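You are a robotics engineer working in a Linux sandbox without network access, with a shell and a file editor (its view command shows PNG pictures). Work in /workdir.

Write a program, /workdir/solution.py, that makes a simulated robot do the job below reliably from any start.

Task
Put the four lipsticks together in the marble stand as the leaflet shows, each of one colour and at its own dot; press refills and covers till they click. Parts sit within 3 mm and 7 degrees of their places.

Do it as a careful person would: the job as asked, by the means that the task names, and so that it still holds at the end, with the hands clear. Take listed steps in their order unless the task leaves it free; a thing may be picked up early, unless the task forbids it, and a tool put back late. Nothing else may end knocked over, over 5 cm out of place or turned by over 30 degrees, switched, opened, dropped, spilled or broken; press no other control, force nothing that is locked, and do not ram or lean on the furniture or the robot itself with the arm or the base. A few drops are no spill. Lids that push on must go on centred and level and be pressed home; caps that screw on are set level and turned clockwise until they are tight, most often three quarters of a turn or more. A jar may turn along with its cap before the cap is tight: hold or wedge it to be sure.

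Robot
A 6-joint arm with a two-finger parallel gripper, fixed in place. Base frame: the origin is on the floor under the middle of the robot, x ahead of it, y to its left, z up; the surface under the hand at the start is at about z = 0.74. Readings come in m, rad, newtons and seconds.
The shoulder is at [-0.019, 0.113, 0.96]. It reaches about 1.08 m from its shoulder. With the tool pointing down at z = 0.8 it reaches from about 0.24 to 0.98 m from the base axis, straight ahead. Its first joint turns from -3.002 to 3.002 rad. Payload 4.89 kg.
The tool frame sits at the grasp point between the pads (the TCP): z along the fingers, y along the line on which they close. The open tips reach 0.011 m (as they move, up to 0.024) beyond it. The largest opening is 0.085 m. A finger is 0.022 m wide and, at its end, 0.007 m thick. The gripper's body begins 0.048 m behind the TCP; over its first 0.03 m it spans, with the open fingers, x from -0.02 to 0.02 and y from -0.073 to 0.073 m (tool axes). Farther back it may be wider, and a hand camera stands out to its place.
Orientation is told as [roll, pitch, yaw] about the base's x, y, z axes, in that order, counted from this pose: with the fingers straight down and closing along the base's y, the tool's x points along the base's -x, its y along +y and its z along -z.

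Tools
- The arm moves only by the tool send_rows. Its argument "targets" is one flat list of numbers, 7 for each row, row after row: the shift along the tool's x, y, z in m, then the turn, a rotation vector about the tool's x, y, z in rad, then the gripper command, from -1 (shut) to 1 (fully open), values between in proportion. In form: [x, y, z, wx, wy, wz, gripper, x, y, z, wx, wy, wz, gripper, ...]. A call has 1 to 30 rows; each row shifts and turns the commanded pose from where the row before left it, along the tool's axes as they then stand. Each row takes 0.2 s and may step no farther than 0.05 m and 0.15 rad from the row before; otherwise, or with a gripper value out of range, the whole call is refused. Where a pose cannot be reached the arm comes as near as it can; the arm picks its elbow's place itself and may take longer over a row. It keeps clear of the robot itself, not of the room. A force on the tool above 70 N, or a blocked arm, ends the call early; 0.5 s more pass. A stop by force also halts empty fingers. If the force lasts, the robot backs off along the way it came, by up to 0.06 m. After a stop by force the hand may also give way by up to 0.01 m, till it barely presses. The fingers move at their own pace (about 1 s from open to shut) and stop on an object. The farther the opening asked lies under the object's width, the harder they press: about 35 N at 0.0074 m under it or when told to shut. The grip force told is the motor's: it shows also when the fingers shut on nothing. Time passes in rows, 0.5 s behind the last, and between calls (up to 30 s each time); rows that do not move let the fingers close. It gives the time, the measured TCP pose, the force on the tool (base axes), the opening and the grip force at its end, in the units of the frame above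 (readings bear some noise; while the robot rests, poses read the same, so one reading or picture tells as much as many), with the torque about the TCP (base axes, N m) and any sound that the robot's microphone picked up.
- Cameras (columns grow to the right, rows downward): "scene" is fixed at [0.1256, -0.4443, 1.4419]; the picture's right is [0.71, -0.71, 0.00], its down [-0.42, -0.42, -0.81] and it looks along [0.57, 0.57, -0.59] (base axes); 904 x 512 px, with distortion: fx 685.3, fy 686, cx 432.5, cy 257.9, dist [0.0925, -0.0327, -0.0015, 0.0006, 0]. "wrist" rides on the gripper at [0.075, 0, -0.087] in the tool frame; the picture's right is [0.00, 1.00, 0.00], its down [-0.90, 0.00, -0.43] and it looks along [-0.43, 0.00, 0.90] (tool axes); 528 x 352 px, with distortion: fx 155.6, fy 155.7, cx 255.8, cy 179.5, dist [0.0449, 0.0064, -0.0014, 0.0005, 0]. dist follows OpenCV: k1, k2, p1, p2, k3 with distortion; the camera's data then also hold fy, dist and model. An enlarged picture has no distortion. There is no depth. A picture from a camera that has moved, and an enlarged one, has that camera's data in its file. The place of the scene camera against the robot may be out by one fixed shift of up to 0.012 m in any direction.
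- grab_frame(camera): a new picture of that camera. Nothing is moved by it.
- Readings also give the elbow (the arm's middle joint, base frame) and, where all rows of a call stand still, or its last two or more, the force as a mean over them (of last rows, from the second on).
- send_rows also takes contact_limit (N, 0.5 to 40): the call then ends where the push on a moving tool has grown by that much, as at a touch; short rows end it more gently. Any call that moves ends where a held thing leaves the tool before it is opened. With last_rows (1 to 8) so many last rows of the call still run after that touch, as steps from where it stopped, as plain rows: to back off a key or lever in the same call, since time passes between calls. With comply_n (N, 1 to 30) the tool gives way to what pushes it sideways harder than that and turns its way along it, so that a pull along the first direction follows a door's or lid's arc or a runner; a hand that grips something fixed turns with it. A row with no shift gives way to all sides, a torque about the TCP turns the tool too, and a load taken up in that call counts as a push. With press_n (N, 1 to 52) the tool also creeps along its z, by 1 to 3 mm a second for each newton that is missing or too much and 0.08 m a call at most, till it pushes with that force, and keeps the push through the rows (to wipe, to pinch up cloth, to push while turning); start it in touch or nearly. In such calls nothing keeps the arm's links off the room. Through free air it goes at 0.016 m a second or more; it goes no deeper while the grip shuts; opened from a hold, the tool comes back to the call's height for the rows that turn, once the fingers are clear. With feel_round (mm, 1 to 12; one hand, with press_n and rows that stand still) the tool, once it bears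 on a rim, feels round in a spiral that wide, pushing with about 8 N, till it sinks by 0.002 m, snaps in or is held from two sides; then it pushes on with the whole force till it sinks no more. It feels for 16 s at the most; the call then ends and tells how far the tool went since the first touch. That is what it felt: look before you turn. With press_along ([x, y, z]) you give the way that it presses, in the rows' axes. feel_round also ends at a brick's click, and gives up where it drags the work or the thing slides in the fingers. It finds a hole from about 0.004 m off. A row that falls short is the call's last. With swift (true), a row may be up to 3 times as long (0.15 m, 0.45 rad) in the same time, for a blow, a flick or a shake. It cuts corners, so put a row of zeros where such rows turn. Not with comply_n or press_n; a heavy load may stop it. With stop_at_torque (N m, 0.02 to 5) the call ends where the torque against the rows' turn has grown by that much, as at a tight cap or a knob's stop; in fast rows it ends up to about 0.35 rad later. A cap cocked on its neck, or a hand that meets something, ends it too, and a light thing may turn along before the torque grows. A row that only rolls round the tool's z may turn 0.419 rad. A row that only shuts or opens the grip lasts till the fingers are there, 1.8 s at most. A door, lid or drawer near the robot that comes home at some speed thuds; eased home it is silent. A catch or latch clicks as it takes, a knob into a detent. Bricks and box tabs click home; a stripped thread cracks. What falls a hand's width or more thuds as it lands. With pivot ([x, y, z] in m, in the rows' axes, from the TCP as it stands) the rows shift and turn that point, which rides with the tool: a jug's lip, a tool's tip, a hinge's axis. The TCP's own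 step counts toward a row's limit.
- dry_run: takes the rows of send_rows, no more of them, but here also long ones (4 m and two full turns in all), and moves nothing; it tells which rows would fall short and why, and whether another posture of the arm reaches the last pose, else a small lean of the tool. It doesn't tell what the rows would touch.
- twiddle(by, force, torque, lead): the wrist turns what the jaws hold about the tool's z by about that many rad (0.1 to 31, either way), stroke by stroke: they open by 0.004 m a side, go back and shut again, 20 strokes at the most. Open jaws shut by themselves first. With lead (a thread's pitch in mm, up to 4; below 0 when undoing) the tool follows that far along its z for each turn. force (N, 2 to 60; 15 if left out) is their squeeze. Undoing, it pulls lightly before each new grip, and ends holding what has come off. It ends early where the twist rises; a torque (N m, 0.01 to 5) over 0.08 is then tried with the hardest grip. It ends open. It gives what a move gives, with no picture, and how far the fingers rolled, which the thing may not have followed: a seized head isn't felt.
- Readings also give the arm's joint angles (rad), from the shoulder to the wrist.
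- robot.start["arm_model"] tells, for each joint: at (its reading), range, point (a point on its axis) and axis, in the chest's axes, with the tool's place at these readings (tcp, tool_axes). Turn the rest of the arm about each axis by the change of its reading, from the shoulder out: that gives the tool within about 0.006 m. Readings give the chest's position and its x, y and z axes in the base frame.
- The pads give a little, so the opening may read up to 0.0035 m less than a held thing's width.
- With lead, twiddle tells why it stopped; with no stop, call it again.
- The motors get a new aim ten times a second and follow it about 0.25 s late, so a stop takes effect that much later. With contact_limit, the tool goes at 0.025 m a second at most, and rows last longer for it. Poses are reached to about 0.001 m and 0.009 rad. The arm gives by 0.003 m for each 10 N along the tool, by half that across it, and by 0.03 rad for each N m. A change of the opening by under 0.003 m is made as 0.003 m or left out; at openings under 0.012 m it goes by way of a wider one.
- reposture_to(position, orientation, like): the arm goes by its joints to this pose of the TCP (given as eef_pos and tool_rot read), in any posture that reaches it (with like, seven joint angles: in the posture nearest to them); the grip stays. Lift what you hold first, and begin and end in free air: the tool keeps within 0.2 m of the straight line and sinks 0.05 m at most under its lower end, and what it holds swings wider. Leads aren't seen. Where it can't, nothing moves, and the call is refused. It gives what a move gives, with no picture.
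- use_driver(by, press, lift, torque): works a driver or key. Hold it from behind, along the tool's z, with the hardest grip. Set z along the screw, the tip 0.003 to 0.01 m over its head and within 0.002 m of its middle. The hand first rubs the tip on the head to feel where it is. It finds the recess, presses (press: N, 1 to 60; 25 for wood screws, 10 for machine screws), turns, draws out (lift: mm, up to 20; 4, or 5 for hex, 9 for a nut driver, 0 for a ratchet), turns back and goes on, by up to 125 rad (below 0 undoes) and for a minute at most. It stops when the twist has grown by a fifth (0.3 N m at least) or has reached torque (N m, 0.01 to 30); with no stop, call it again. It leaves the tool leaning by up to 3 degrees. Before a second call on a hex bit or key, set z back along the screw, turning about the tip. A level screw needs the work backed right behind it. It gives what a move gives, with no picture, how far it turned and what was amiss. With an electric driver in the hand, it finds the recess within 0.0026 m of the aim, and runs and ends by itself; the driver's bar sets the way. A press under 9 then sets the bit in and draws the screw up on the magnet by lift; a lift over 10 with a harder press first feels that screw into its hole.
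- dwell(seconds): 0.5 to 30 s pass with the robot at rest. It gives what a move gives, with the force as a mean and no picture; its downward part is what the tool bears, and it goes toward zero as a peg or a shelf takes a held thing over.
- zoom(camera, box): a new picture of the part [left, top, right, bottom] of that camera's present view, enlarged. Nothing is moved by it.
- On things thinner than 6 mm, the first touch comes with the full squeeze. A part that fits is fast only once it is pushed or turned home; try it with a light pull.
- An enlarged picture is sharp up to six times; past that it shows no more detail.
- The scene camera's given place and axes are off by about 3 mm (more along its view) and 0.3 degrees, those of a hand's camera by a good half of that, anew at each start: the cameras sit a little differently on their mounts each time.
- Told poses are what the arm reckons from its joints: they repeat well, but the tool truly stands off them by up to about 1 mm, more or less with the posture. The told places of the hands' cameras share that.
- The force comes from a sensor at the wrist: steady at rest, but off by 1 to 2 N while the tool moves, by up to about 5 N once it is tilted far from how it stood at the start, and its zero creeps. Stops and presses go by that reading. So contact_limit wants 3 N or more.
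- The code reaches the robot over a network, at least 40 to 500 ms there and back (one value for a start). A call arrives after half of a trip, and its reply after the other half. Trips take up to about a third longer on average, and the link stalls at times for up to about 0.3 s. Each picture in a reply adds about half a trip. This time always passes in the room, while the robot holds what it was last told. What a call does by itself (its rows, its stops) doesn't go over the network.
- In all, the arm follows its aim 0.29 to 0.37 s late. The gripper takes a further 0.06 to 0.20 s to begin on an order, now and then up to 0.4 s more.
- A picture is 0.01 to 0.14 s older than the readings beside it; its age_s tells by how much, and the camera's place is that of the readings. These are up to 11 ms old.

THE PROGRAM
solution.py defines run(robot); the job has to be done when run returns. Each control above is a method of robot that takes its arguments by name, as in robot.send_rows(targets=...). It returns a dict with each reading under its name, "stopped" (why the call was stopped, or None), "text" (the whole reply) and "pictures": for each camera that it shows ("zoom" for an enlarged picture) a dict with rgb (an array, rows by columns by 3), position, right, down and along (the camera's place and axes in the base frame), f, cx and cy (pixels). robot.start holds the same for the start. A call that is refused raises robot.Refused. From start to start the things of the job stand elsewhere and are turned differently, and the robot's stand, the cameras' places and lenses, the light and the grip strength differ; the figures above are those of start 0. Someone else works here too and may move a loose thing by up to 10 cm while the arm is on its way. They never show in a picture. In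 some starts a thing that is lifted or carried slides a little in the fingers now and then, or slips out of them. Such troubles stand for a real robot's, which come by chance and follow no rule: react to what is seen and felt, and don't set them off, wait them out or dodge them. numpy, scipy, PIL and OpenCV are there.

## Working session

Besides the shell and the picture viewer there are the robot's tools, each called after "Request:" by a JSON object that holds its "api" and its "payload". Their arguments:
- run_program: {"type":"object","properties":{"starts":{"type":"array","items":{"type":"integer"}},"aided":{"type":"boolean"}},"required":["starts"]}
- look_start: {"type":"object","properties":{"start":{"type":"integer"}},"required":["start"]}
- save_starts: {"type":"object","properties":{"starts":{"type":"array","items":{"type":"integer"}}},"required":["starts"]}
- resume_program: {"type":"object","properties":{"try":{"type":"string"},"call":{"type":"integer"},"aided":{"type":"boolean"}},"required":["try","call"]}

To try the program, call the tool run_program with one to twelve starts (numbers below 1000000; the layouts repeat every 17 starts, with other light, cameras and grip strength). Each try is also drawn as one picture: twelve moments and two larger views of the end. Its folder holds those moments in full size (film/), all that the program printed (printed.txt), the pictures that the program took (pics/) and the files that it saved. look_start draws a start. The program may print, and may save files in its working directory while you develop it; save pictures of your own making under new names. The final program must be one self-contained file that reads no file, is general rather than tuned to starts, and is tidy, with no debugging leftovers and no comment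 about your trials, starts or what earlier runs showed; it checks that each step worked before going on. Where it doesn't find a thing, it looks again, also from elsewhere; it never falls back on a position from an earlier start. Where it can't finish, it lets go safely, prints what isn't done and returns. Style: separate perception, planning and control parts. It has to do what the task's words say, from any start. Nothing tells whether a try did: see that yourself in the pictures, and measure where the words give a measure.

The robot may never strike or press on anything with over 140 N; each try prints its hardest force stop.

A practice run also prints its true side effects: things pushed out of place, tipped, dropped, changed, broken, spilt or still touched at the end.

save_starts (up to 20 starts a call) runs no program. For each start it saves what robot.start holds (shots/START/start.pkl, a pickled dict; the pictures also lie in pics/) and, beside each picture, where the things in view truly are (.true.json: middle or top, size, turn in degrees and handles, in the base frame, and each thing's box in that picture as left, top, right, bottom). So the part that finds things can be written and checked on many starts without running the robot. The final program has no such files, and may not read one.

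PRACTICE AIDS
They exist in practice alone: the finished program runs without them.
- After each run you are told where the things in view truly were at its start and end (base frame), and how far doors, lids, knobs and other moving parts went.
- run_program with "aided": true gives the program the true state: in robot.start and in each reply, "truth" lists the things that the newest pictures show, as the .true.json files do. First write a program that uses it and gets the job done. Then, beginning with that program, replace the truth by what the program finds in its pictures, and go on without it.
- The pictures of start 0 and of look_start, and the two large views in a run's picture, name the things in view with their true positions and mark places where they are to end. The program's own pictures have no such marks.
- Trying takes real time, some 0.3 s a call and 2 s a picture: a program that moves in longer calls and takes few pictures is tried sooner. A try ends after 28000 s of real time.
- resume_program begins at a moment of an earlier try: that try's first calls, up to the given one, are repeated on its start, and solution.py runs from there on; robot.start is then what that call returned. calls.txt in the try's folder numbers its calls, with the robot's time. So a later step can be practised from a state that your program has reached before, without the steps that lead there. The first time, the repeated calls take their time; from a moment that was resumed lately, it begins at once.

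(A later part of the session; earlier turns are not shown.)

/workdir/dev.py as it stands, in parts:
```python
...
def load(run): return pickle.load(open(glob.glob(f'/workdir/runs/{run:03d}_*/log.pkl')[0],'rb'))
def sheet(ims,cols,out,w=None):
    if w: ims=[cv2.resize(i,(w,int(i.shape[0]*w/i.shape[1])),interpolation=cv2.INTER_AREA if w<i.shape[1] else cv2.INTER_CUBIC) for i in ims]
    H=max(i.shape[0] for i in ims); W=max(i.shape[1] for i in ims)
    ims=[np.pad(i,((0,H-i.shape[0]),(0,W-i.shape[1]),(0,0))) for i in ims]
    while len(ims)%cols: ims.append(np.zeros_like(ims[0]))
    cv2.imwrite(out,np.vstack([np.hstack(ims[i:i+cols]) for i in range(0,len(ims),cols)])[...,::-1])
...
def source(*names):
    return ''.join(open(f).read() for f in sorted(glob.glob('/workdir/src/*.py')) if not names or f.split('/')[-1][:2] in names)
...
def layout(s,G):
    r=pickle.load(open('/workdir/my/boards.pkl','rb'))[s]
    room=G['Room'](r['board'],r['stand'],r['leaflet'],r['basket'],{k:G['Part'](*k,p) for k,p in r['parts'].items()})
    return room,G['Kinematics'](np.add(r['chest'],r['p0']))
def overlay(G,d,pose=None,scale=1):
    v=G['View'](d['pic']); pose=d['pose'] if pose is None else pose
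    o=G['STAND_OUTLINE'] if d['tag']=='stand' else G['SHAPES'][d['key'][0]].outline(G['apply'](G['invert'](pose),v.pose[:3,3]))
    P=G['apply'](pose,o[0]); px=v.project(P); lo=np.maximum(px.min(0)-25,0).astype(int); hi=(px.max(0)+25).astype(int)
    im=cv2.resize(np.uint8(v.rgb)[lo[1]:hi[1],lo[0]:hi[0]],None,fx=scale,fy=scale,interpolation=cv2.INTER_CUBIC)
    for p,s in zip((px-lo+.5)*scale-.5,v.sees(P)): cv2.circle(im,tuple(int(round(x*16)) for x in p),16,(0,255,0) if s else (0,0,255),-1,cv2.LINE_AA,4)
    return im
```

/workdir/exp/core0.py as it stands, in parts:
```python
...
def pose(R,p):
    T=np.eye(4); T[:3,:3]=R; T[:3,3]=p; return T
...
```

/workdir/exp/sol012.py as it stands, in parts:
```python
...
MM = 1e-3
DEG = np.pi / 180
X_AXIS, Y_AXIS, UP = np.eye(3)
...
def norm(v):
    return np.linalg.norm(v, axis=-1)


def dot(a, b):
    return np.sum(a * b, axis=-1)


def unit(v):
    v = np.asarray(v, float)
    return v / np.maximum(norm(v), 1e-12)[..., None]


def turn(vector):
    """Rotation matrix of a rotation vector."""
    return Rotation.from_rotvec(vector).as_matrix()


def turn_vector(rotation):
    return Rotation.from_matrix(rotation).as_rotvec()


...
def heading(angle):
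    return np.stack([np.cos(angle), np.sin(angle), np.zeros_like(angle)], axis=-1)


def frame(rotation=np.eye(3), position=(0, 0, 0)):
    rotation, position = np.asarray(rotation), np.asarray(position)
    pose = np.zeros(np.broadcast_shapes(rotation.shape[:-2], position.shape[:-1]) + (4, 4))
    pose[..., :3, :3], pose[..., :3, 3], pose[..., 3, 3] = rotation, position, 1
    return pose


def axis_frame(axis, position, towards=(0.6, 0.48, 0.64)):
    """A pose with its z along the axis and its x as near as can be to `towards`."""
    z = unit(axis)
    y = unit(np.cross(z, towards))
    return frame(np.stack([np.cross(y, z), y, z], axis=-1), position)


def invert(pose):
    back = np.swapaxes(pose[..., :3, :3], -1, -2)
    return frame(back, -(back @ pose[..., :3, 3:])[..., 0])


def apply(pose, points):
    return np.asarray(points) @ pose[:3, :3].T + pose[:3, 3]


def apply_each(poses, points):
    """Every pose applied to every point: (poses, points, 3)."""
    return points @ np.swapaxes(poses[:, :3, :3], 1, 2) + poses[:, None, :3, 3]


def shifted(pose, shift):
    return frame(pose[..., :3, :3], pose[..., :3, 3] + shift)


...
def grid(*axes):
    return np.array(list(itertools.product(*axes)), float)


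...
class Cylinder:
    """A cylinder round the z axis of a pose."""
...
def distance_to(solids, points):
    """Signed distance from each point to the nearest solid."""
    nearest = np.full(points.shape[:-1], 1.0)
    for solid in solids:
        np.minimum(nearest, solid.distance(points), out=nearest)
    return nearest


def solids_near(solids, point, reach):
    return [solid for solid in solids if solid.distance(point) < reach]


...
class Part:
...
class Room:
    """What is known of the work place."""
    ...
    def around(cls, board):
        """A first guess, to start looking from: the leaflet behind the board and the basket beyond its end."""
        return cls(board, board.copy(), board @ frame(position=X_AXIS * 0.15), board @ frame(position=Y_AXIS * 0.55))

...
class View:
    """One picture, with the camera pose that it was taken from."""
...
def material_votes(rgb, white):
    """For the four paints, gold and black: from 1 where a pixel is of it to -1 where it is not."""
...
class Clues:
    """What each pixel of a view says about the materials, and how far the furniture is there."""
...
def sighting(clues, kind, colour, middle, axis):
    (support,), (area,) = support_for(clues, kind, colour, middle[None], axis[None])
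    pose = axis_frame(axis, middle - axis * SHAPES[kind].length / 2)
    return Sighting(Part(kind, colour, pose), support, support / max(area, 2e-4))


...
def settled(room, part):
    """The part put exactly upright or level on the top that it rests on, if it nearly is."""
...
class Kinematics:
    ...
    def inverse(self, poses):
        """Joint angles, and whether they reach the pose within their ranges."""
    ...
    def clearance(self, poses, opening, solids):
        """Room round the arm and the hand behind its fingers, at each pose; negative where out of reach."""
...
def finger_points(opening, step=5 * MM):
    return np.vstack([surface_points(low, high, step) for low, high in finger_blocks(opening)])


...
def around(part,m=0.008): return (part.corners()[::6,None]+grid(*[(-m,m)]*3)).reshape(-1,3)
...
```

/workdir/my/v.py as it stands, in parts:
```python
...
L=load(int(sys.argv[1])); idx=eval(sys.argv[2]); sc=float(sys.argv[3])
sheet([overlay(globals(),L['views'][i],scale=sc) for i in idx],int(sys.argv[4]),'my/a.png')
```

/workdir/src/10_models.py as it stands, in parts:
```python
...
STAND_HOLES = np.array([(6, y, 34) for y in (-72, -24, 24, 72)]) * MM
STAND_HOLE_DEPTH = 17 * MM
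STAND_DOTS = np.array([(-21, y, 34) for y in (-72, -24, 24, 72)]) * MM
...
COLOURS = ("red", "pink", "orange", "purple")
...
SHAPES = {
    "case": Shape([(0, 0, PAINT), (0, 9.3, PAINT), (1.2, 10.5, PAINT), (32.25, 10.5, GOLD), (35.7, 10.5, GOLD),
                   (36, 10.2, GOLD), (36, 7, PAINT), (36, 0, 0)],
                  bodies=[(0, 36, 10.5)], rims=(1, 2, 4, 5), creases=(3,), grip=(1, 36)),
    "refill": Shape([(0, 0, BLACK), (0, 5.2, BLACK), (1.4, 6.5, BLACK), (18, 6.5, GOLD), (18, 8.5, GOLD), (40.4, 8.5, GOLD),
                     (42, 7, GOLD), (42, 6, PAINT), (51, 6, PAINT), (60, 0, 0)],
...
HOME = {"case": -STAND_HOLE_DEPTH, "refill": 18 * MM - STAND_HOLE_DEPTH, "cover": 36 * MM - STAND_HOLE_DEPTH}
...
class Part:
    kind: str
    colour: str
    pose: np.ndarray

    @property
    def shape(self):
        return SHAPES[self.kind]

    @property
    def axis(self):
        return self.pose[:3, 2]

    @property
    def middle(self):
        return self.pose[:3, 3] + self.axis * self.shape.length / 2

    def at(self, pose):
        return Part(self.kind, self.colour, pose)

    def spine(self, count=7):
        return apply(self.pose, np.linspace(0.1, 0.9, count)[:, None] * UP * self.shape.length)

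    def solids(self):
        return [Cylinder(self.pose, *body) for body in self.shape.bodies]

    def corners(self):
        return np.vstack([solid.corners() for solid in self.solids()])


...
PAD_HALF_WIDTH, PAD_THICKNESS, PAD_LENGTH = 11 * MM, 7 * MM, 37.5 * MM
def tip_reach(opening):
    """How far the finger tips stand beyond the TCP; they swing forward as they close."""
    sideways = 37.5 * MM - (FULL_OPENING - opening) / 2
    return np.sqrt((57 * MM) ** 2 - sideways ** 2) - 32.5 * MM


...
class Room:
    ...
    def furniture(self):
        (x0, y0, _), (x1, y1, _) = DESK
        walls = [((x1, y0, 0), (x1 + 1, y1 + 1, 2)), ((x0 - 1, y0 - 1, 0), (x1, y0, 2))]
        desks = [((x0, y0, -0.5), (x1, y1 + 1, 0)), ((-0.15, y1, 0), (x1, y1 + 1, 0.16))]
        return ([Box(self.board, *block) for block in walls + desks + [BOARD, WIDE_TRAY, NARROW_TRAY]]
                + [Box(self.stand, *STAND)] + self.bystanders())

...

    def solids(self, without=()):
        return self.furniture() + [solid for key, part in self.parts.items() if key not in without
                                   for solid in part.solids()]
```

Request:
{"api": "resume_program", "payload": {"try": "012_start9", "call": 168}}

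```text
start 9: the program ran to its end; ended at 372 s after 25 calls; force stops 0; side effects: ls refill pink is still touched; picture: runs/015_start9/film.png
truly, at the start (base frame, m): lipstick case middle [0.714, 0.58, 0.766], turned -88.0 degrees; lipstick case middle [0.544, 0.585, 0.766], turned 175.0 degrees; lipstick case middle [0.556, 0.297, 0.766], turned 26.0 degrees; lipstick case middle [0.54, 0.371, 0.766], turned 14.0 degrees; lipstick refill middle [0.67, 0.521, 0.781], turned -90.0 degrees; lipstick cover middle [0.537, 0.15, 0.758], turned 96.0 degrees; lipstick refill middle [0.753, 0.217, 0.749], turned 35.0 degrees; lipstick cover middle [0.702, 0.031, 0.758], turned -111.0 degrees; lipstick refill middle [0.789, 0.506, 0.749], turned -9.0 degrees; lipstick cover middle [0.608, -0.187, 0.751], turned 90.0 degrees; lipstick refill middle [0.746, 0.163, 0.749], turned 159.0 degrees; lipstick cover middle [0.5, 0.05, 0.751], turned 66.0 degrees; lipstick stand middle [0.622, 0.265, 0.761], turned -90.0 degrees; lipstick work board middle [0.625, 0.265, 0.75], turned -90.0 degrees
truly, at the end (base frame, m): lipstick case middle [0.631, 0.337, 0.776], turned -10.0 degrees; lipstick case middle [0.632, 0.289, 0.776], turned -93.0 degrees; lipstick case middle [0.556, 0.297, 0.766], turned 26.0 degrees; lipstick case middle [0.54, 0.371, 0.766], turned 14.0 degrees; lipstick refill middle [0.631, 0.337, 0.808], turned 37.0 degrees; lipstick cover middle [0.537, 0.15, 0.758], turned 96.0 degrees; lipstick refill middle [0.631, 0.289, 0.806], turned -49.0 degrees; lipstick cover middle [0.702, 0.031, 0.758], turned -111.0 degrees; lipstick refill middle [0.789, 0.506, 0.749], turned -9.0 degrees; lipstick cover middle [0.608, -0.187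, 0.751], turned 90.0 degrees; lipstick cover middle [0.5, 0.05, 0.751], turned 66.0 degrees; lipstick stand middle [0.622, 0.265, 0.761], turned -90.0 degrees; lipstick work board middle [0.625, 0.265, 0.75], turned -90.0 degrees; lipstick leaflet middle [0.88, 0.265, 0.873], turned -90.0 degrees
(0, 0) 9 281.5 [  0.1   0.4 -20.9] [0.4 1.4 3.9] [-0.5 -0.8  6.5] ['the tool went since the first touch: [0.0003, 0.0008, -0.0011]']
(2.5, 0) 9 297.2 [ -0.3  -0.1 -20.4] [ 0.7  0.7 -0.2] [0.3 0.5 5.9] ['the tool went since the first touch: [-0.0033, -0.0001, -0.0167]', 'stopped in row 2: it sank and bears again, or is held from two sides; the commanded pose is now the measured one']
(0, 2.5) 9 307.8 [ -0.6   0.8 -20.3] [0.4 0.5 0.4] [ 0.1 -0.3  3.3] ['the tool went since the first touch: [-0.0006, -0.0021, -0.0165]', 'stopped in row 2: it sank and bears again, or is held from two sides; the commanded pose is now the measured one']
(-2.5, 0) 9 333.4 [ -0.9   0.6 -21.5] [0.9 0.8 1.2] [0.4 0.  6.2] ['the tool went since the first touch: [0.0012, 0.0008, -0.001]']
(0, -2.5) 9 350.8 [ -2.    0.8 -21.1] [ 1.1  0.4 -0. ] [ 0.3 -0.6  6. ] ['the tool went since the first touch: [-0.0016, 0.0033, -0.0165]', 'stopped in row 2: it sank and bears again, or is held from two sides; the commanded pose is now the measured one']
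(2, 2) 22 369.6 [ -0.9  -0.3 -23. ] [ 2.5  1.4 -0.4] [0.6 0.4 7.5] ['the tool went since the first touch: [-0.0034, -0.0023, -0.0185]', 'heard: snap', 'stopped in row 2: it sank and bears again, or is held from two sides; the commanded pose is now the measured one']
{'stopped': 'stopped in row 2: it sank and bears again, or is held from two sides; the commanded pose is now the measured one', 't': 369.6, 'eef_pos': [0.6411, 0.2721, 0.8102], 'tool_rot': [-0.014, 1.355, -1.066], 'wrist_force': [-2.3, 3.1, 4.5], 'mean force': [-0.26, 2.29, 9.07], 'torque': [-0.03, -0.01, 0.05], 'gripper_width': 0.0167, 'gripper_force': 23.9, 'joint angles': [-0.096, 0.962, 0.0, 1.292, 1.047, 0.648, 0.298], 'elbow': [0.4081, -0.0268, 1.2029], "joints allow a turn about the tool's z of": [2.618, -3.316], 'the tool went since the first touch': [-0.0034, -0.0023, -0.0185], 'chest position': [-0.0001, 0.0001, 0.9601], 'chest axes': [[1.0, 0.0001, 0.0001], [-0.0001, 1.0, 0.0], [-0.0001, 0.0, 1.0]], 'heard': 'snap', 'stopped in row 2': 'it sank and bears again, or is held from two sides; the commanded pose is now the measured one', 'pictures': {}}
more 371.9 [ -0.9  -0.7 -23.5] [ 2.9  1.6 -0.6] [-0.5 -0.2 17.5] []
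```

Request:
{"api": "resume_program", "payload": {"try": "012_start9", "call": 231}}

```text
start 9: the program ran to its end; ended at 508 s after 25 calls; force stops 0; side effects: ls cover pink is still touched; picture: runs/016_start9/film.png
truly, at the start (base frame, m): lipstick case middle [0.714, 0.58, 0.766], turned -88.0 degrees; lipstick case middle [0.544, 0.585, 0.766], turned 175.0 degrees; lipstick case middle [0.556, 0.297, 0.766], turned 26.0 degrees; lipstick case middle [0.54, 0.371, 0.766], turned 14.0 degrees; lipstick refill middle [0.67, 0.521, 0.781], turned -90.0 degrees; lipstick cover middle [0.537, 0.15, 0.758], turned 96.0 degrees; lipstick refill middle [0.753, 0.217, 0.749], turned 35.0 degrees; lipstick cover middle [0.702, 0.031, 0.758], turned -111.0 degrees; lipstick refill middle [0.789, 0.506, 0.749], turned -9.0 degrees; lipstick cover middle [0.608, -0.187, 0.751], turned 90.0 degrees; lipstick refill middle [0.746, 0.163, 0.749], turned 159.0 degrees; lipstick cover middle [0.5, 0.05, 0.751], turned 66.0 degrees; lipstick stand middle [0.622, 0.265, 0.761], turned -90.0 degrees; lipstick work board middle [0.625, 0.265, 0.75], turned -90.0 degrees
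truly, at the end (base frame, m): lipstick case middle [0.632, 0.338, 0.776], turned -9.0 degrees; lipstick case middle [0.633, 0.29, 0.776], turned -21.0 degrees; lipstick case middle [0.556, 0.297, 0.766], turned 26.0 degrees; lipstick case middle [0.54, 0.371, 0.766], turned 14.0 degrees; lipstick cover middle [0.632, 0.338, 0.818], turned 80.0 degrees; lipstick cover middle [0.634, 0.291, 0.818], turned -121.0 degrees; lipstick refill middle [0.789, 0.506, 0.749], turned -9.0 degrees; lipstick refill middle [0.746, 0.163, 0.749], turned 159.0 degrees; lipstick cover middle [0.5, 0.05, 0.751], turned 66.0 degrees; lipstick stand middle [0.623, 0.265, 0.761], turned -90.0 degrees; lipstick work board middle [0.625, 0.265, 0.75], turned -90.0 degrees; lipstick leaflet middle [0.88, 0.265, 0.873], turned -90.0 degrees
(0, 0) 9 394.9 [  1.9  -0.4 -26.3] [-0.1 -0.1 -0.7] [ 0.1 -0.1  6.6] ['the tool went since the first touch: [0.0021, -0.0001, 0.0]']
(2.5, 0) 9 408.0 [  0.3   0.2 -26.1] [ 0.5 -0.6 -0.2] [-0.2 -0.2  5. ] ['the tool went since the first touch: [-0.0021, 0.0004, -0.0227]', 'stopped in row 2: it sank and bears again, or is held from two sides; the commanded pose is now the measured one']
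(0, 2.5) 9 433.9 [  1.9   0.9 -26.7] [ 0.4 -0.6  0.5] [ 0.1 -0.9  6.6] ['the tool went since the first touch: [0.0014, -0.001, -0.0005]']
(-2.5, 0) 9 457.9 [-0.9 -1.4 -4. ] [ 0.7 -0.7  0. ] [1.  0.  7.3] ['the tool went since the first touch: [0.0016, -0.0016, -0.0001]']
(0, -2.5) 9 480.6 [-1.1 -0.7 -3.7] [ 0.4 -0.4 -0.6] [0.4 0.7 7.4] ['the tool went since the first touch: [-0.0012, 0.0019, -0.0001]']
(2, 2) 22 505.6 [  3.5   2.4 -26.5] [ 0.2 -0.4  1.2] [-0.6 -0.2  6.6] ['the tool went since the first touch: [0.0016, 0.0012, 0.0]']
{'stopped': None, 't': 505.6, 'eef_pos': [0.6226, 0.2779, 0.8347], 'tool_rot': [0.0, -1.072, 0.803], 'wrist_force': [-2.3, 0.5, 8.2], 'mean force': [-0.37, 0.97, 7.06], 'torque': [-0.02, 0.12, -0.05], 'gripper_width': 0.0209, 'gripper_force': 23.6, 'joint angles': [-0.021, 0.784, 0.0, 2.231, 3.908, 0.869, -0.478], 'elbow': [0.3601, 0.001, 1.2609], "joints allow a turn about the tool's z of": [3.491, -2.443], 'the tool went since the first touch': [0.0016, 0.0012, 0.0], 'chest position': [-0.0001, -0.0, 0.9601], 'chest axes': [[1.0, 0.0, 0.0002], [0.0, 1.0, 0.0001], [-0.0002, -0.0001, 1.0]], 'pictures': {}}
more 507.8 [  3.2   1.9 -28.2] [ 0.7 -0.8  0.9] [-2.8 -1.2 17. ] ['heard: snap']
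```

```bash
cd /workdir && sed -i 's/^STAND_HOLE_DEPTH = 17 \* MM/STAND_HOLE_DEPTH = 16 * MM/' src/10_models.py && cat > src/50_grasp.py <<'EOF'


@dataclass
class Grips:
    """Tool poses in a part's frame, how poor a hold each is, and the width between the pads."""
    poses: np.ndarray
    costs: np.ndarray
    width: float


@dataclass
class Grasp:
    """A place for the tool, and the opening with which the fingers come or go there."""
    pose: np.ndarray
    width: float
    opening: float
    cost: float

    def raised(self, rise):
        return shifted(self.pose, way_in(self.pose) * rise)


@dataclass
class Fineness:
    """How closely a search for grasps goes to the limits."""
    spin: float
    gaps: tuple
    room: float


ROOMY = Fineness(10 * DEG, (5 * MM, 2.2 * MM), 0.9 * MM)
TIGHT = Fineness(4 * DEG, (3 * MM, 1.3 * MM), 0.2 * MM)
LETTING_GO = Fineness(15 * DEG, (3 * MM,), 0.3 * MM)
RISE = 45 * MM


def side_grips(kind, depths, leans, lowest=-np.inf, band=None, least_contact=7 * MM):
    """Grips across a part's axis.

    The finger tips reach `depths` past the axis and stay above the height `lowest`;
    with a lean of zero the fingers point down the axis.
    """
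    shape = SHAPES[kind]
    low, high, radius = (*shape.grip, shape.radius) if band is None else band
    lean, flip, depth, height = grid(np.array(leans) * DEG, (1, -1), np.array(depths) * MM, np.arange(-4, 50, 3) * MM).T
    along = np.column_stack([np.sin(lean), 0 * lean, -np.cos(lean)])
    across = np.column_stack([np.cos(lean), 0 * lean, np.sin(lean)])
    tip = np.column_stack([depth - PAD_HALF_WIDTH * np.abs(np.cos(lean)), 0 * lean, height])
    stations = np.arange(0, shape.length, 0.5 * MM)
    offsets = stations[:, None] * UP - tip[:, None]
    behind = -dot(offsets, along[:, None]) + np.maximum(2 * MM - depth, 0)[:, None]
    covered = (np.abs(dot(offsets, across[:, None])) < PAD_HALF_WIDTH) & (behind > 0) & (behind < PAD_LENGTH)
    touching = covered & (stations >= low) & (stations <= high)
    contact = touching.sum(axis=1) * 0.5 * MM
    off_middle = np.abs(touching @ stations / np.maximum(touching.sum(axis=1), 1) - shape.length / 2)
    costs = 3 * np.maximum(1 - contact / (17 * MM), 0) + 3 * np.maximum(1 - depth / (8 * MM), 0) + off_middle / (40 * MM)
    usable = (contact > least_contact) & (height - PAD_HALF_WIDTH * np.sin(lean) > lowest)
    if radius < shape.radius:
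        usable &= height + PAD_HALF_WIDTH * np.sin(lean) + np.maximum(np.cos(lean), 0) * PAD_LENGTH < high - MM
    poses = axis_frame(along, tip - along * tip_reach(2 * radius), -flip[:, None] * across)
    return Grips(poses[usable], costs[usable], 2 * radius)


def end_grips(kind):
    """Grips on a part's two ends."""
    shape = SHAPES[kind]
    flip, depth = grid((1, -1), (2 * MM, 6 * MM)).T
    middle = UP * shape.length / 2 + X_AXIS * (depth - tip_reach(shape.length))[:, None]
    poses = axis_frame(np.tile(X_AXIS, (len(flip), 1)), middle, flip[:, None] * Y_AXIS)
    return Grips(poses, 2.5 - depth / (6 * MM), shape.length)


def spun(pose, grips, step):
    """Every grip at every turn round the part's axis: (grips, turns, 4, 4)."""
    return pose @ frame(turn(UP * np.arange(0, 2 * np.pi - 1e-6, step)[:, None])) @ grips[:, None]


def posture_costs(arm, poses):
    """Cheap costs of tool poses; infinite where the arm cannot take them."""
    costs = np.full(poses.shape[:-2], np.inf)
    downward = poses[..., 2, 2] < -0.22
    joints, reached = arm.inverse(poses[downward])
    costs[downward] = np.where(reached, np.maximum(0.6 - joints[:, 2], 0) * 2 + np.maximum(np.abs(joints[:, 5]) - 2.5, 0)
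                               + np.maximum(np.abs(joints[:, 4] - np.pi / 2) - 0.7, 0)
                               + 2 * np.abs(poses[downward][:, 2, 1]), np.inf)
    return costs


def way_in(poses):
    """The direction, as near to straight up as the fingers' plane allows, from which the hand comes."""
    return unit(UP - poses[..., :3, 1] * poses[..., 2:3, 1])


def crowding(arm, poses, width, gap, solids, least_room):
    """Costs of the lack of room round each pose and the way in to it; infinite where something is hit."""
    opening, way = width + 2 * gap, way_in(poses)
    nearby = solids_near(solids, poses[0, :3, 3], 0.16)
    points = np.vstack([finger_points(opening), finger_points(width, 12 * MM)])
    costs = np.full(len(poses), np.inf)
    fingers = distance_to(nearby, apply_each(poses, points)).min(axis=1)
    clear = fingers > least_room
    if clear.any():
        poses, way = poses[clear], way[clear]
        fingers = np.min([fingers[clear] + 1.5 * MM]
                         + [distance_to(nearby, apply_each(shifted(poses, way * back), points)).min(axis=1)
                            for back in np.array([4, 12, 24, 40]) * MM], axis=0)
        body = np.min([arm.clearance(shifted(poses, way * back), opening, solids) for back in (0, RISE)], axis=0)
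        penalty = 2.5 * np.maximum(1 - fingers / (4.5 * MM), 0) + 2 * np.maximum(1 - body / (14 * MM), 0)
        costs[clear] = np.where((fingers > least_room) & (body > 2 * MM), penalty, np.inf)
    return costs


def cheapest_grasps(arm, poses, costs, width, solids, fineness):
    """Yields (index, Grasp) for the poses that have room, cheapest first."""
    order = np.argsort(costs)[:np.isfinite(costs).sum()]
    gaps, waiting = fineness.gaps, []
    if len(order):
        corners = apply_each(poses[order], finger_points(width + 2 * gaps[-1], 1))
        order = order[distance_to(solids_near(solids, corners[0, 0], 0.16), corners).min(axis=1) > fineness.room]
    for first in range(0, len(order), 60):
        batch = order[first:first + 60]
        totals = costs[batch] + [crowding(arm, poses[batch], width, gap, solids, fineness.room) + (gaps[0] - gap) / (5 * MM)
                                 for gap in gaps]
        waiting += [(total, index, gaps[k]) for total, index, k in zip(totals.min(axis=0), batch, totals.argmin(axis=0))
                    if np.isfinite(total)]
        waiting.sort(reverse=True)
        while waiting and (first + 60 >= len(order) or waiting[-1][0] <= costs[order[first + 60]]):
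            total, index, gap = waiting.pop()
            yield index, Grasp(poses[index], width, width + 2 * gap, total)


def plan_release(arm, targets, grip, width, solids, near=None):
    """The best way to hold a part at one of the target poses with a given grip, or None."""
    best = None
    for target in targets:
        poses = spun(target, grip[None], LETTING_GO.spin)[0]
        costs = posture_costs(arm, poses)
        if near is not None:
            poses = np.vstack([poses, [axis_frame(target[:3, 2], target[:3, 3], (near @ invert(grip))[:3, 0]) @ grip]])
            costs = posture_costs(arm, poses) + norm(turn_vector(near[:3, :3].T @ poses[:, :3, :3]))
        if best is None or costs.min() < best.cost:
            _, grasp = next(cheapest_grasps(arm, poses, costs, width, solids, LETTING_GO), (None, None))
            best = min(filter(None, (best, grasp)), key=lambda option: option.cost, default=None)
    return best


def plan_transfer(arm, part, grips, solids, targets, target_solids, fineness):
    """The cheapest grasp with which a part can be taken to one of the targets, or None."""
    poses = spun(part.pose, grips.poses, fineness.spin)
    ends = np.min([posture_costs(arm, spun(target, grips.poses, 30 * DEG)).min(axis=1) for target in targets], axis=0)
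    totals = posture_costs(arm, poses) + (grips.costs + ends)[:, None]
    best, releases = None, {}
    for index, grasp in cheapest_grasps(arm, poses.reshape(-1, 4, 4), totals.ravel(), grips.width, solids, fineness):
        if (best and grasp.cost >= best.cost) or len(releases) > 25:
            break
        grip = index // poses.shape[1]
        if grip not in releases:
            releases[grip] = plan_release(arm, targets, grips.poses[grip], grips.width, target_solids)
        if releases[grip]:
            grasp.cost += releases[grip].cost - ends[grip]
            best = min(filter(None, (best, grasp)), key=lambda option: option.cost)
    return best


def plan_fitting(arm, room, part, home):
    """A grasp that takes a part straight to its place in the stand."""
    shape = part.shape
    lowest = max(-HOME[part.kind], shape.grip[0]) + 2.5 * MM
    grips = side_grips(part.kind, (3, 5, shape.radius / MM - 1.4, 11, 16), range(0, 76, 15), lowest)
    grips.costs += np.abs(np.arccos(-grips.poses[:, 2, 2]) - 35 * DEG) + 0.5 * (grips.poses[:, 2, 0] > 0.01)
    solids = room.solids(without=part)
    return plan_transfer(arm, part, grips, solids, [home], solids, ROOMY)


def spare_places(arm, room, part):
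    """Poses on the free desk in front of the board in which a part is easy to take for fitting."""
    spots = apply(room.board, grid((-0.18, -0.22, -0.26), np.arange(-0.3, 0.31, 0.05), [part.shape.radius]))
    others = [other.middle for other in room.parts.values() if other.key != part.key]
    space = np.minimum(norm(spots[:, None] - np.reshape(others, (-1, 3))).min(axis=1, initial=1), 0.11)
    reach = norm((spots - arm.shoulder)[:, :2])
    spot = spots[np.argmin(-20 * space + 2 * np.abs(reach - 0.58) + 0.7 * norm(spots - part.middle))]
    bearing = np.arctan2(*(spot - arm.shoulder)[1::-1])
    return [axis_frame(axis, spot - axis * part.shape.length / 2)
            for axis in heading(bearing + np.array([100, -100, 135, -135]) * DEG)]


def plan_setting_aside(arm, room, part, fineness):
    """A grasp to lay a part on the free desk, from where it can be taken with a better one."""
    shape, leans = part.shape, range(0, 151, 15)
    depths = (3, 5, shape.radius / MM - 1.4, 11) if fineness is ROOMY else (0, 1, 2, 3.5, 5)
    contact = 7 * MM if fineness is ROOMY else 3 * MM
    choices = [side_grips(part.kind, depths, leans, least_contact=contact),
               side_grips(part.kind, depths, leans, band=shape.bodies[0], least_contact=contact)
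               if part.kind == "refill" else end_grips(part.kind)]
    solids, places, plans = room.solids(without=part), spare_places(arm, room, part), []
    for grips in choices:
        grips.costs += 0.5 * np.abs(grips.poses[:, 2, 2])
        plans.append(plan_transfer(arm, part, grips, solids, places, solids, fineness))
    return min(filter(None, plans), key=lambda plan: plan.cost, default=None)
EOF
python3 - <<'EOF'
import re
p='/workdir/src/10_models.py'; s=open(p).read()
s=s.replace('''    @property
    def shape(self):
        return SHAPES[self.kind]
''','''    @property
    def key(self):
        return self.kind, self.colour

    @property
    def shape(self):
        return SHAPES[self.kind]
''')
s=s.replace('''    def solids(self, without=()):
        return self.furniture() + [solid for key, part in self.parts.items() if key not in without
                                   for solid in part.solids()]''','''    def solids(self, without=None):
        return self.furniture() + [solid for part in self.parts.values() if without is None or part.key != without.key
                                   for solid in part.solids()]''')
open(p,'w').write(s)
EOF
cat > my/t_plan.py <<'EOF'
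from dev import *
exec(source('00','10','20','30','40','50'))
def desc(pl,part):
    g=invert(part.pose)@pl.pose; a=np.arccos(-g[2,2]); tip=apply(g,[[0,0,tip_reach(pl.width)]])[0]; d=dot(tip[:2],unit(g[:2,2]))+.011*abs(np.cos(a))
    return f"{pl.cost:.1f}(a{a/DEG:.0f}{'B' if g[2,0]>.01 else 'A'}r{np.arcsin(pl.pose[2,1])/DEG:.0f}g{(pl.opening-pl.width)*500:.0f}d{d*1e3:.0f}w{pl.width*1e3:.0f})"
for s in map(int,sys.argv[1:]):
  room,arm=layout(s,globals()); t=time.time(); out=[]
  for k in room.parts: room.parts[k]=settled(room,room.parts[k])
  order=['purple','orange','pink','red']
  for kind in ('case','refill','cover'):
    todo=list(COLOURS)
    while todo:
      c=todo.pop(0); part=room.parts[kind,c]
      home=room.stand@frame(position=STAND_HOLES[order.index(c)]+UP*HOME[kind])
      pl=plan_fitting(arm,room,part,home); o=f"{kind[:3]}{c[0]}:"
      if pl: o+=desc(pl,part)
      if not pl or pl.cost>4:
        p2=plan_setting_aside(arm,room,part,ROOMY)
        if p2: o+=' S'+desc(p2,part)
        else:
          p2=plan_setting_aside(arm,room,part,TIGHT)
          o+=' T'+(desc(p2,part) if p2 else 'NONE')
      if not pl or pl.cost>4: out.append(o)
      room.parts[kind,c]=part.at(home)
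  print(s,f"{time.time()-t:.0f}s",' '.join(out),flush=True)
EOF
export OMP_NUM_THREADS=1 OPENBLAS_NUM_THREADS=1; (./py my/t_plan.py 0 1 2 3 4 5 6 7 > my/p1.txt 2>&1 &  ./py my/t_plan.py 8 9 10 11 12 13 14 15 16 > my/p2.txt 2>&1; wait); cat my/p1.txt my/p2.txt
```

```text
0 11s caso: S1.3(a90Ar3g5d5w21) refr: S3.2(a105Br17g5d5w13) covp:5.1(a60Ar-7g5d5w21) S1.3(a90Ar3g5d5w21)
1 12s refr: TNONE refp: S2.2(a105Br-1g5d5w17) covp: S2.5(a90Ar0g5d2w48) covp:5.3(a75Ar-13g5d3w21) S2.2(a90Ar0g5d2w48)
2 15s refo: T5.1(a60Ar8g3d5w17) refp:4.4(a75Br-3g2d5w17) S2.8(a75Br-3g2d5w17) covo:5.1(a45Br12g5d5w21) S1.5(a90Ar0g5d6w48)
3 12s refp: S3.3(a90Ar2g2d5w17) refo: TNONE refp: S1.5(a105Br2g5d5w17)
4 12s refp:6.2(a60Ar9g2d5w17) S1.2(a90Br1g5d5w17) covo: S2.3(a90Ar0g5d2w48)
5 11s caso: S1.4(a105Br1g5d5w21) casp: S2.9(a120Br-4g5d5w21) refo: T2.9(a90Ar-0g3d1w17) refp: S3.6(a90Ar-12g5d3w13)
6 9s refr: T6.5(a75Br-14g3d3w13) refp: S2.2(a75Ar-6g5d5w17) refo: S4.3(a105Ar7g2d5w13) refp: S2.4(a105Br-3g5d5w17) covp: S2.0(a105Ar-7g5d5w21)
7 16s refr:5.9(a75Br0g2d7w17) S4.7(a105Ar-0g2d5w17) refp:6.4(a60Ar-7g2d5w17) S3.5(a105Ar3g2d5w17) refo: S3.9(a75Ar-10g5d5w13)
8 19s refr: T6.0(a90Br-3g1d-0w17) refp: T4.9(a90Br22g1d0w13) refo:6.6(a75Br23g5d3w17) S5.3(a75Br23g5d3w17)
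9 14s refo:5.9(a75Br11g5d3w17) S2.1(a90Br1g5d5w17)
10 12s refo: S2.3(a90Br-11g5d5w13) refp: S2.1(a90Ar-4g5d5w17) covo: S2.1(a90Ar0g5d6w48) covp:4.5(a75Ar-17g5d5w21) S1.5(a90Ar0g5d6w48)
11 18s caso: S1.4(a90Ar5g5d5w21) casp: S2.0(a105Ar-5g5d5w21) refp: S2.3(a105Ar13g5d5w17) refp: S1.4(a105Ar2g5d5w17) covp: S1.3(a90Ar-5g5d5w21)
12 10s refr: S2.8(a120Br-5g5d7w17) refo: S3.6(a75Br-1g2d5w17) covo: S1.8(a90Ar0g5d6w48)
13 18s refr: S2.8(a105Br8g5d5w13) refp: S3.0(a105Br-11g5d5w17) refo: T6.2(a90Br19g1d1w13) covo:6.0(a60Ar-15g5d5w21) S1.5(a90Ar0g5d6w48) covp:6.3(a75Ar18g5d3w21) S2.4(a90Ar0g5d2w48)
14 18s casr: S1.2(a90Ar0g5d5w21) refr:4.7(a75Br-1g2d7w17) S3.6(a75Br-1g2d5w17) refo: T6.1(a90Br-29g1d-0w17)
15 13s casp: S1.3(a90Ar3g5d5w21) refp: S1.2(a90Ar0g5d5w17) covp: S1.3(a90Br-3g5d5w21)
16 14s refr:4.9(a75Br-0g5d3w17) S2.3(a90Br-0g5d3w17) refp:4.1(a75Br-2g5d7w17) S2.6(a90Br8g5d5w13) refo: T4.8(a90Br-22g3d0w17) covp:8.7(a75Br13g2d3w21) S1.4(a105Ar-3g5d5w21)
```

```bash
cd /workdir && python3 - <<'EOF'
p='/workdir/src/50_grasp.py'; s=open(p).read()
s=s.replace('''    if radius < shape.radius:
        usable &= height + PAD_HALF_WIDTH * np.sin(lean) + np.maximum(np.cos(lean), 0) * PAD_LENGTH < high - MM
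    poses = axis_frame(along, tip - along * tip_reach(2 * radius), -flip[:, None] * across)
''','''    poses = axis_frame(along, tip - along * tip_reach(2 * radius), -flip[:, None] * across)
    wider = [Cylinder(np.eye(4), *body) for body in shape.bodies if body[2] > radius]
    usable &= distance_to(wider, apply_each(poses, finger_points(2 * radius))).min(axis=1) > MM
''')
open(p,'w').write(s)
EOF
export OMP_NUM_THREADS=1 OPENBLAS_NUM_THREADS=1; (./py my/t_plan.py 1 3 6 > my/p1.txt 2>&1 &  ./py my/t_plan.py 8 13 16 > my/p2.txt 2>&1; wait); cat my/p1.txt my/p2.txt
```

```text
1 13s refr: TNONE refp: S2.2(a105Br-1g5d5w17) covp: S2.5(a90Ar0g5d2w48) covp:5.3(a75Ar-13g5d3w21) S2.2(a90Ar0g5d2w48)
3 14s refp: S3.3(a90Ar2g2d5w17) refo: TNONE refp: S1.5(a105Br2g5d5w17)
6 12s refr: T6.1(a60Br-2g3d3w13) refp: S2.2(a75Ar-6g5d5w17) refo: S4.3(a105Ar7g2d5w13) refp: S2.4(a105Br-3g5d5w17) covp: S2.0(a105Ar-7g5d5w21)
8 21s refr: T6.0(a90Br-3g1d-0w17) refp: T4.9(a90Br22g1d0w13) refo:6.6(a75Br23g5d3w17) S5.3(a75Br23g5d3w17)
13 19s refr: S2.8(a105Br8g5d5w13) refp: S3.0(a105Br-11g5d5w17) refo: T6.2(a90Br19g1d1w13) covo:6.0(a60Ar-15g5d5w21) S1.5(a90Ar0g5d6w48) covp:6.3(a75Ar18g5d3w21) S2.4(a90Ar0g5d2w48)
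16 17s refr:4.9(a75Br-0g5d3w17) S2.3(a90Br-0g5d3w17) refp:4.1(a75Br-2g5d7w17) S2.6(a90Br8g5d5w13) refo: T4.8(a90Br-22g3d0w17) covp:8.7(a75Br13g2d3w21) S1.4(a105Ar-3g5d5w21)
```

```bash
cd /workdir && cat > my/c.py <<'EOF'
from dev import *
exec(source('00','10','20','30','40','50'))
np.set_printoptions(precision=1,suppress=True,linewidth=200)
for s,k,c in [(3,'refill','orange'),(1,'refill','red')]:
  room,arm=layout(s,globals()); part=settled(room,room.parts[k,c]); sol=room.solids(part)
  print(s,'bearing',np.arctan2(*(part.middle-arm.shoulder)[1::-1])/DEG,part.middle*1e3,arm.shoulder*1e3,turn_vector(room.board[:3,:3])/DEG)
  for band in (None,part.shape.bodies[0]):
    g=side_grips(k,(0,1,2,3.5,5),range(0,166,15),band=band,least_contact=3*MM)
    P=spun(part.pose,g.poses,4*DEG); pc=posture_costs(arm,P); ok=np.isfinite(pc)
    d=distance_to(sol,apply_each(P[ok],finger_points(g.width+2.6*MM,1))).min(1)
    o=np.argsort(-d)[:8]; gi=np.nonzero(ok)[0]
    for i in o: 
      p=P[ok][i]; print(' ',round(d[i]*1e3,1),'lean',round(np.arccos(-g.poses[gi[i],2,2])/DEG),'roll',round(np.arcsin(p[2,1])/DEG),'body',arm.clearance(p[None],g.width+.003,sol)*1e3,arm.clearance(shifted(p,way_in(p)*RISE)[None],g.width+.003,sol)*1e3,arm.inverse(p)[0])
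EOF
./py my/c.py
```

```text
3 bearing 46.26369184504377 [741.5 712.2 755.2] [ 60.1   0.  960. ] [ 0.   0.  -0.1]
  2.8 lean 30 roll -25 body [-26.] [-1000.] [0.9 1.6 0.3 2.7 2.4 0.1]
  2.8 lean 30 roll -25 body [-25.] [-1000.] [0.9 1.6 0.3 2.7 2.4 0.1]
  2.4 lean 30 roll -25 body [-23.9] [-1000.] [0.9 1.6 0.3 2.7 2.4 0.1]
  2.4 lean 30 roll -29 body [-28.2] [-1000.] [0.9 1.6 0.2 2.7 2.5 0.1]
  2.1 lean 30 roll -25 body [-22.6] [-1.8] [0.9 1.6 0.4 2.7 2.4 0.1]
  2.1 lean 30 roll -29 body [-26.8] [-1000.] [0.9 1.6 0.3 2.7 2.5 0.1]
  1.9 lean 30 roll -29 body [-28.9] [-1000.] [0.9 1.6 0.2 2.7 2.5 0.1]
  1.9 lean 30 roll -25 body [-26.6] [-1000.] [0.9 1.6 0.3 2.7 2.4 0.1]
  0.4 lean 30 roll 13 body [-9.8] [18.4] [ 0.8  1.6  0.3  2.8  2.3 -2.9]
  0.4 lean 30 roll -13 body [-9.8] [18.4] [0.8 1.6 0.3 2.8 2.3 0.2]
  0.3 lean 30 roll 3 body [-12.3] [29.1] [0.8 1.5 0.6 3.  2.1 0.4]
  0.3 lean 30 roll -3 body [-12.3] [32.5] [ 0.8  1.5  0.6  3.   2.1 -2.7]
  0.3 lean 30 roll 9 body [-9.3] [26.6] [ 0.8  1.6  0.4  2.8  2.2 -2.8]
  0.3 lean 30 roll -9 body [-9.8] [26.6] [0.8 1.6 0.4 2.8 2.2 0.3]
  0.3 lean 30 roll -17 body [-16.2] [-1000.] [0.8 1.6 0.2 2.7 2.3 0.2]
  0.2 lean 30 roll 1 body [-10.6] [33.7] [ 0.8  1.5  0.5  3.   2.2 -2.8]
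1 bearing 50.68439978462876 [677.4 753.9 748.5] [ 60.    0.1 960. ] [-0.  -0.   0.2]
  -2.4 lean 120 roll -39 body [1.7] [29.1] [ 0.7  1.2  1.   3.1  1.5 -2.2]
  -2.4 lean 120 roll 39 body [1.7] [29.1] [0.7 1.2 1.  3.1 1.5 0.9]
  -2.4 lean 120 roll -39 body [1.7] [29.1] [ 0.7  1.2  1.   3.1  1.5 -2.2]
  -2.4 lean 120 roll 39 body [1.7] [29.1] [0.7 1.2 1.  3.1 1.5 0.9]
  -2.4 lean 120 roll 39 body [1.7] [29.1] [0.7 1.2 1.  3.1 1.5 0.9]
  -2.4 lean 120 roll -39 body [1.7] [29.1] [ 0.7  1.2  1.   3.1  1.5 -2.2]
  -2.4 lean 120 roll -39 body [1.7] [29.1] [ 0.7  1.2  1.   3.1  1.5 -2.2]
  -2.4 lean 120 roll 39 body [1.7] [29.1] [0.7 1.2 1.  3.1 1.5 0.9]
  -0.9 lean 120 roll -39 body [2.7] [30.1] [ 0.7  1.2  1.1  3.1  1.5 -2.2]
  -0.9 lean 120 roll 39 body [2.7] [30.1] [0.7 1.2 1.1 3.1 1.5 1. ]
  -0.9 lean 120 roll 39 body [2.7] [30.1] [0.7 1.2 1.1 3.1 1.5 1. ]
  -0.9 lean 120 roll -39 body [2.7] [30.1] [ 0.7  1.2  1.1  3.1  1.5 -2.2]
  -1.0 lean 75 roll 39 body [5.3] [32.7] [0.6 1.3 0.6 2.1 0.9 0.5]
  -1.0 lean 75 roll -39 body [5.3] [32.7] [ 0.6  1.3  0.6  2.1  0.9 -2.6]
  -1.0 lean 75 roll -39 body [5.3] [32.7] [ 0.6  1.3  0.6  2.1  0.9 -2.6]
  -1.0 lean 75 roll 39 body [5.3] [32.7] [0.6 1.3 0.6 2.1 0.9 0.5]
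```

```bash
cd /workdir && sed -i 's/else (0, 1, 2, 3.5, 5)/else (-2.4, -1.2, 0, 1, 2, 3.5, 5)/' src/50_grasp.py && export OMP_NUM_THREADS=1 OPENBLAS_NUM_THREADS=1; (./py my/t_plan.py 1 > my/p1.txt 2>&1 &  ./py my/t_plan.py 3 > my/p2.txt 2>&1; wait); cat my/p1.txt my/p2.txt
cat > my/c2.py <<'EOF'
from dev import *
exec(source('00','10','20','30','40','50'))
np.set_printoptions(precision=2,suppress=True,linewidth=200)
L=load(12); room=Room.around(L['board']); room.stand=L['stand']
for i,d in enumerate(L['views']):
  if d['tag']=='stand': continue
  v=View(d['pic']); p=Part(*d['key'],d['pose']); t=time.time()
  c=[Clues(v,L['white'],room.furniture(),2)]
  a=sighting(c,*d['key'],p.middle,p.axis); b=sighting(c,*d['key'],p.middle,-p.axis)
  print(i,d['tag'],d['key'],v.size,round(a.share,2),round(b.share,2),round(a.support*1e6),round(time.time()-t,2))
EOF
./py my/c2.py
```

```text
1 10s refr: T10.3(a75Ar39g1d-2w13) refp: S2.2(a105Br-1g5d5w17) covp: S2.5(a90Ar0g5d2w48) covp:5.3(a75Ar-13g5d3w21) S2.2(a90Ar0g5d2w48)
3 12s refp: S3.3(a90Ar2g2d5w17) refo: T8.8(a60Br-5g3d-2w17) refp: S1.5(a105Br2g5d5w17)
0 pick ('case', 'red') [528 354] 0.55 -0.05 304 0.02
1 pick ('case', 'red') [528 667] 0.76 0.23 600 0.05
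2 held ('case', 'red') [528 668] -0.3 -0.38 -205 0.04
3 held ('case', 'red') [528 671] 0.07 0.11 47 0.05
5 held ('case', 'red') [528 671] 0.08 -0.12 50 0.04
6 pick ('case', 'pink') [528 354] 0.48 -0.16 264 0.02
7 pick ('case', 'pink') [528 664] 0.71 0.18 562 0.04
8 held ('case', 'pink') [528 671] 0.64 0.26 456 0.04
9 held ('case', 'pink') [528 668] 0.87 0.43 618 0.04
11 held ('case', 'pink') [528 671] 0.46 -0.01 199 0.04
12 pick ('refill', 'red') [528 354] 0.58 -0.22 225 0.02
13 pick ('refill', 'red') [528 667] 0.82 -0.05 507 0.04
14 held ('refill', 'red') [528 669] 0.58 -0.09 390 0.04
15 held ('refill', 'red') [528 670] 0.67 -0.19 440 0.04
17 held ('refill', 'red') [528 670] 0.18 -0.35 118 0.04
18 pick ('refill', 'pink') [528 354] 0.72 -0.1 582 0.02
19 pick ('refill', 'pink') [528 667] 0.86 -0.03 578 0.04
20 held ('refill', 'pink') [528 667] 0.32 -0.49 164 0.04
21 held ('refill', 'pink') [528 666] 0.33 -0.48 168 0.04
23 held ('refill', 'pink') [528 669] -0.24 -0.26 -72 0.04
24 pick ('cover', 'red') [528 661] 0.98 0.85 996 0.04
25 pick ('cover', 'red') [528 667] 0.77 0.66 758 0.04
26 held ('cover', 'red') [528 668] 0.54 0.57 442 0.04
27 held ('cover', 'red') [528 668] 0.26 0.08 222 0.04
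29 held ('cover', 'red') [528 668] 0.11 0.0 97 0.04
30 pick ('cover', 'pink') [528 657] 0.98 0.84 973 0.04
31 pick ('cover', 'pink') [528 667] 0.97 0.87 961 0.04
32 held ('cover', 'pink') [528 670] 0.94 0.84 861 0.05
33 held ('cover', 'pink') [528 670] 0.33 0.09 311 0.04
35 held ('cover', 'pink') [528 670] 0.4 0.3 327 0.04
```

```bash
cd /workdir && cat my/v.py; cat > my/c2.py <<'EOF'
from dev import *
exec(source('00','10','20','30','40','50'))
L=load(12); ims=[]
for i in (2,3,8,14,20,21,26,27,33):
  d=L['views'][i]; im=overlay(globals(),d); 
  v=View(d['pic']); vt=material_votes(v.rgb,L['white']); k=COLOURS.index(d['key'][1])
  d2=dict(d,pic=dict(d['pic'],rgb=np.uint8(np.stack([vt[...,k],vt[...,4],vt[...,5]],-1).clip(0,1)*255)))
  ims+= [im,overlay(globals(),d2)]
ims=[cv2.resize(i,(200,280)) for i in ims]
sheet(ims,6,'my/a.png')
EOF
./py my/c2.py
```

```text
from dev import *
exec(source('00','10','20','30'))
L=load(int(sys.argv[1])); idx=eval(sys.argv[2]); sc=float(sys.argv[3])
sheet([overlay(globals(),L['views'][i],scale=sc) for i in idx],int(sys.argv[4]),'my/a.png')
```

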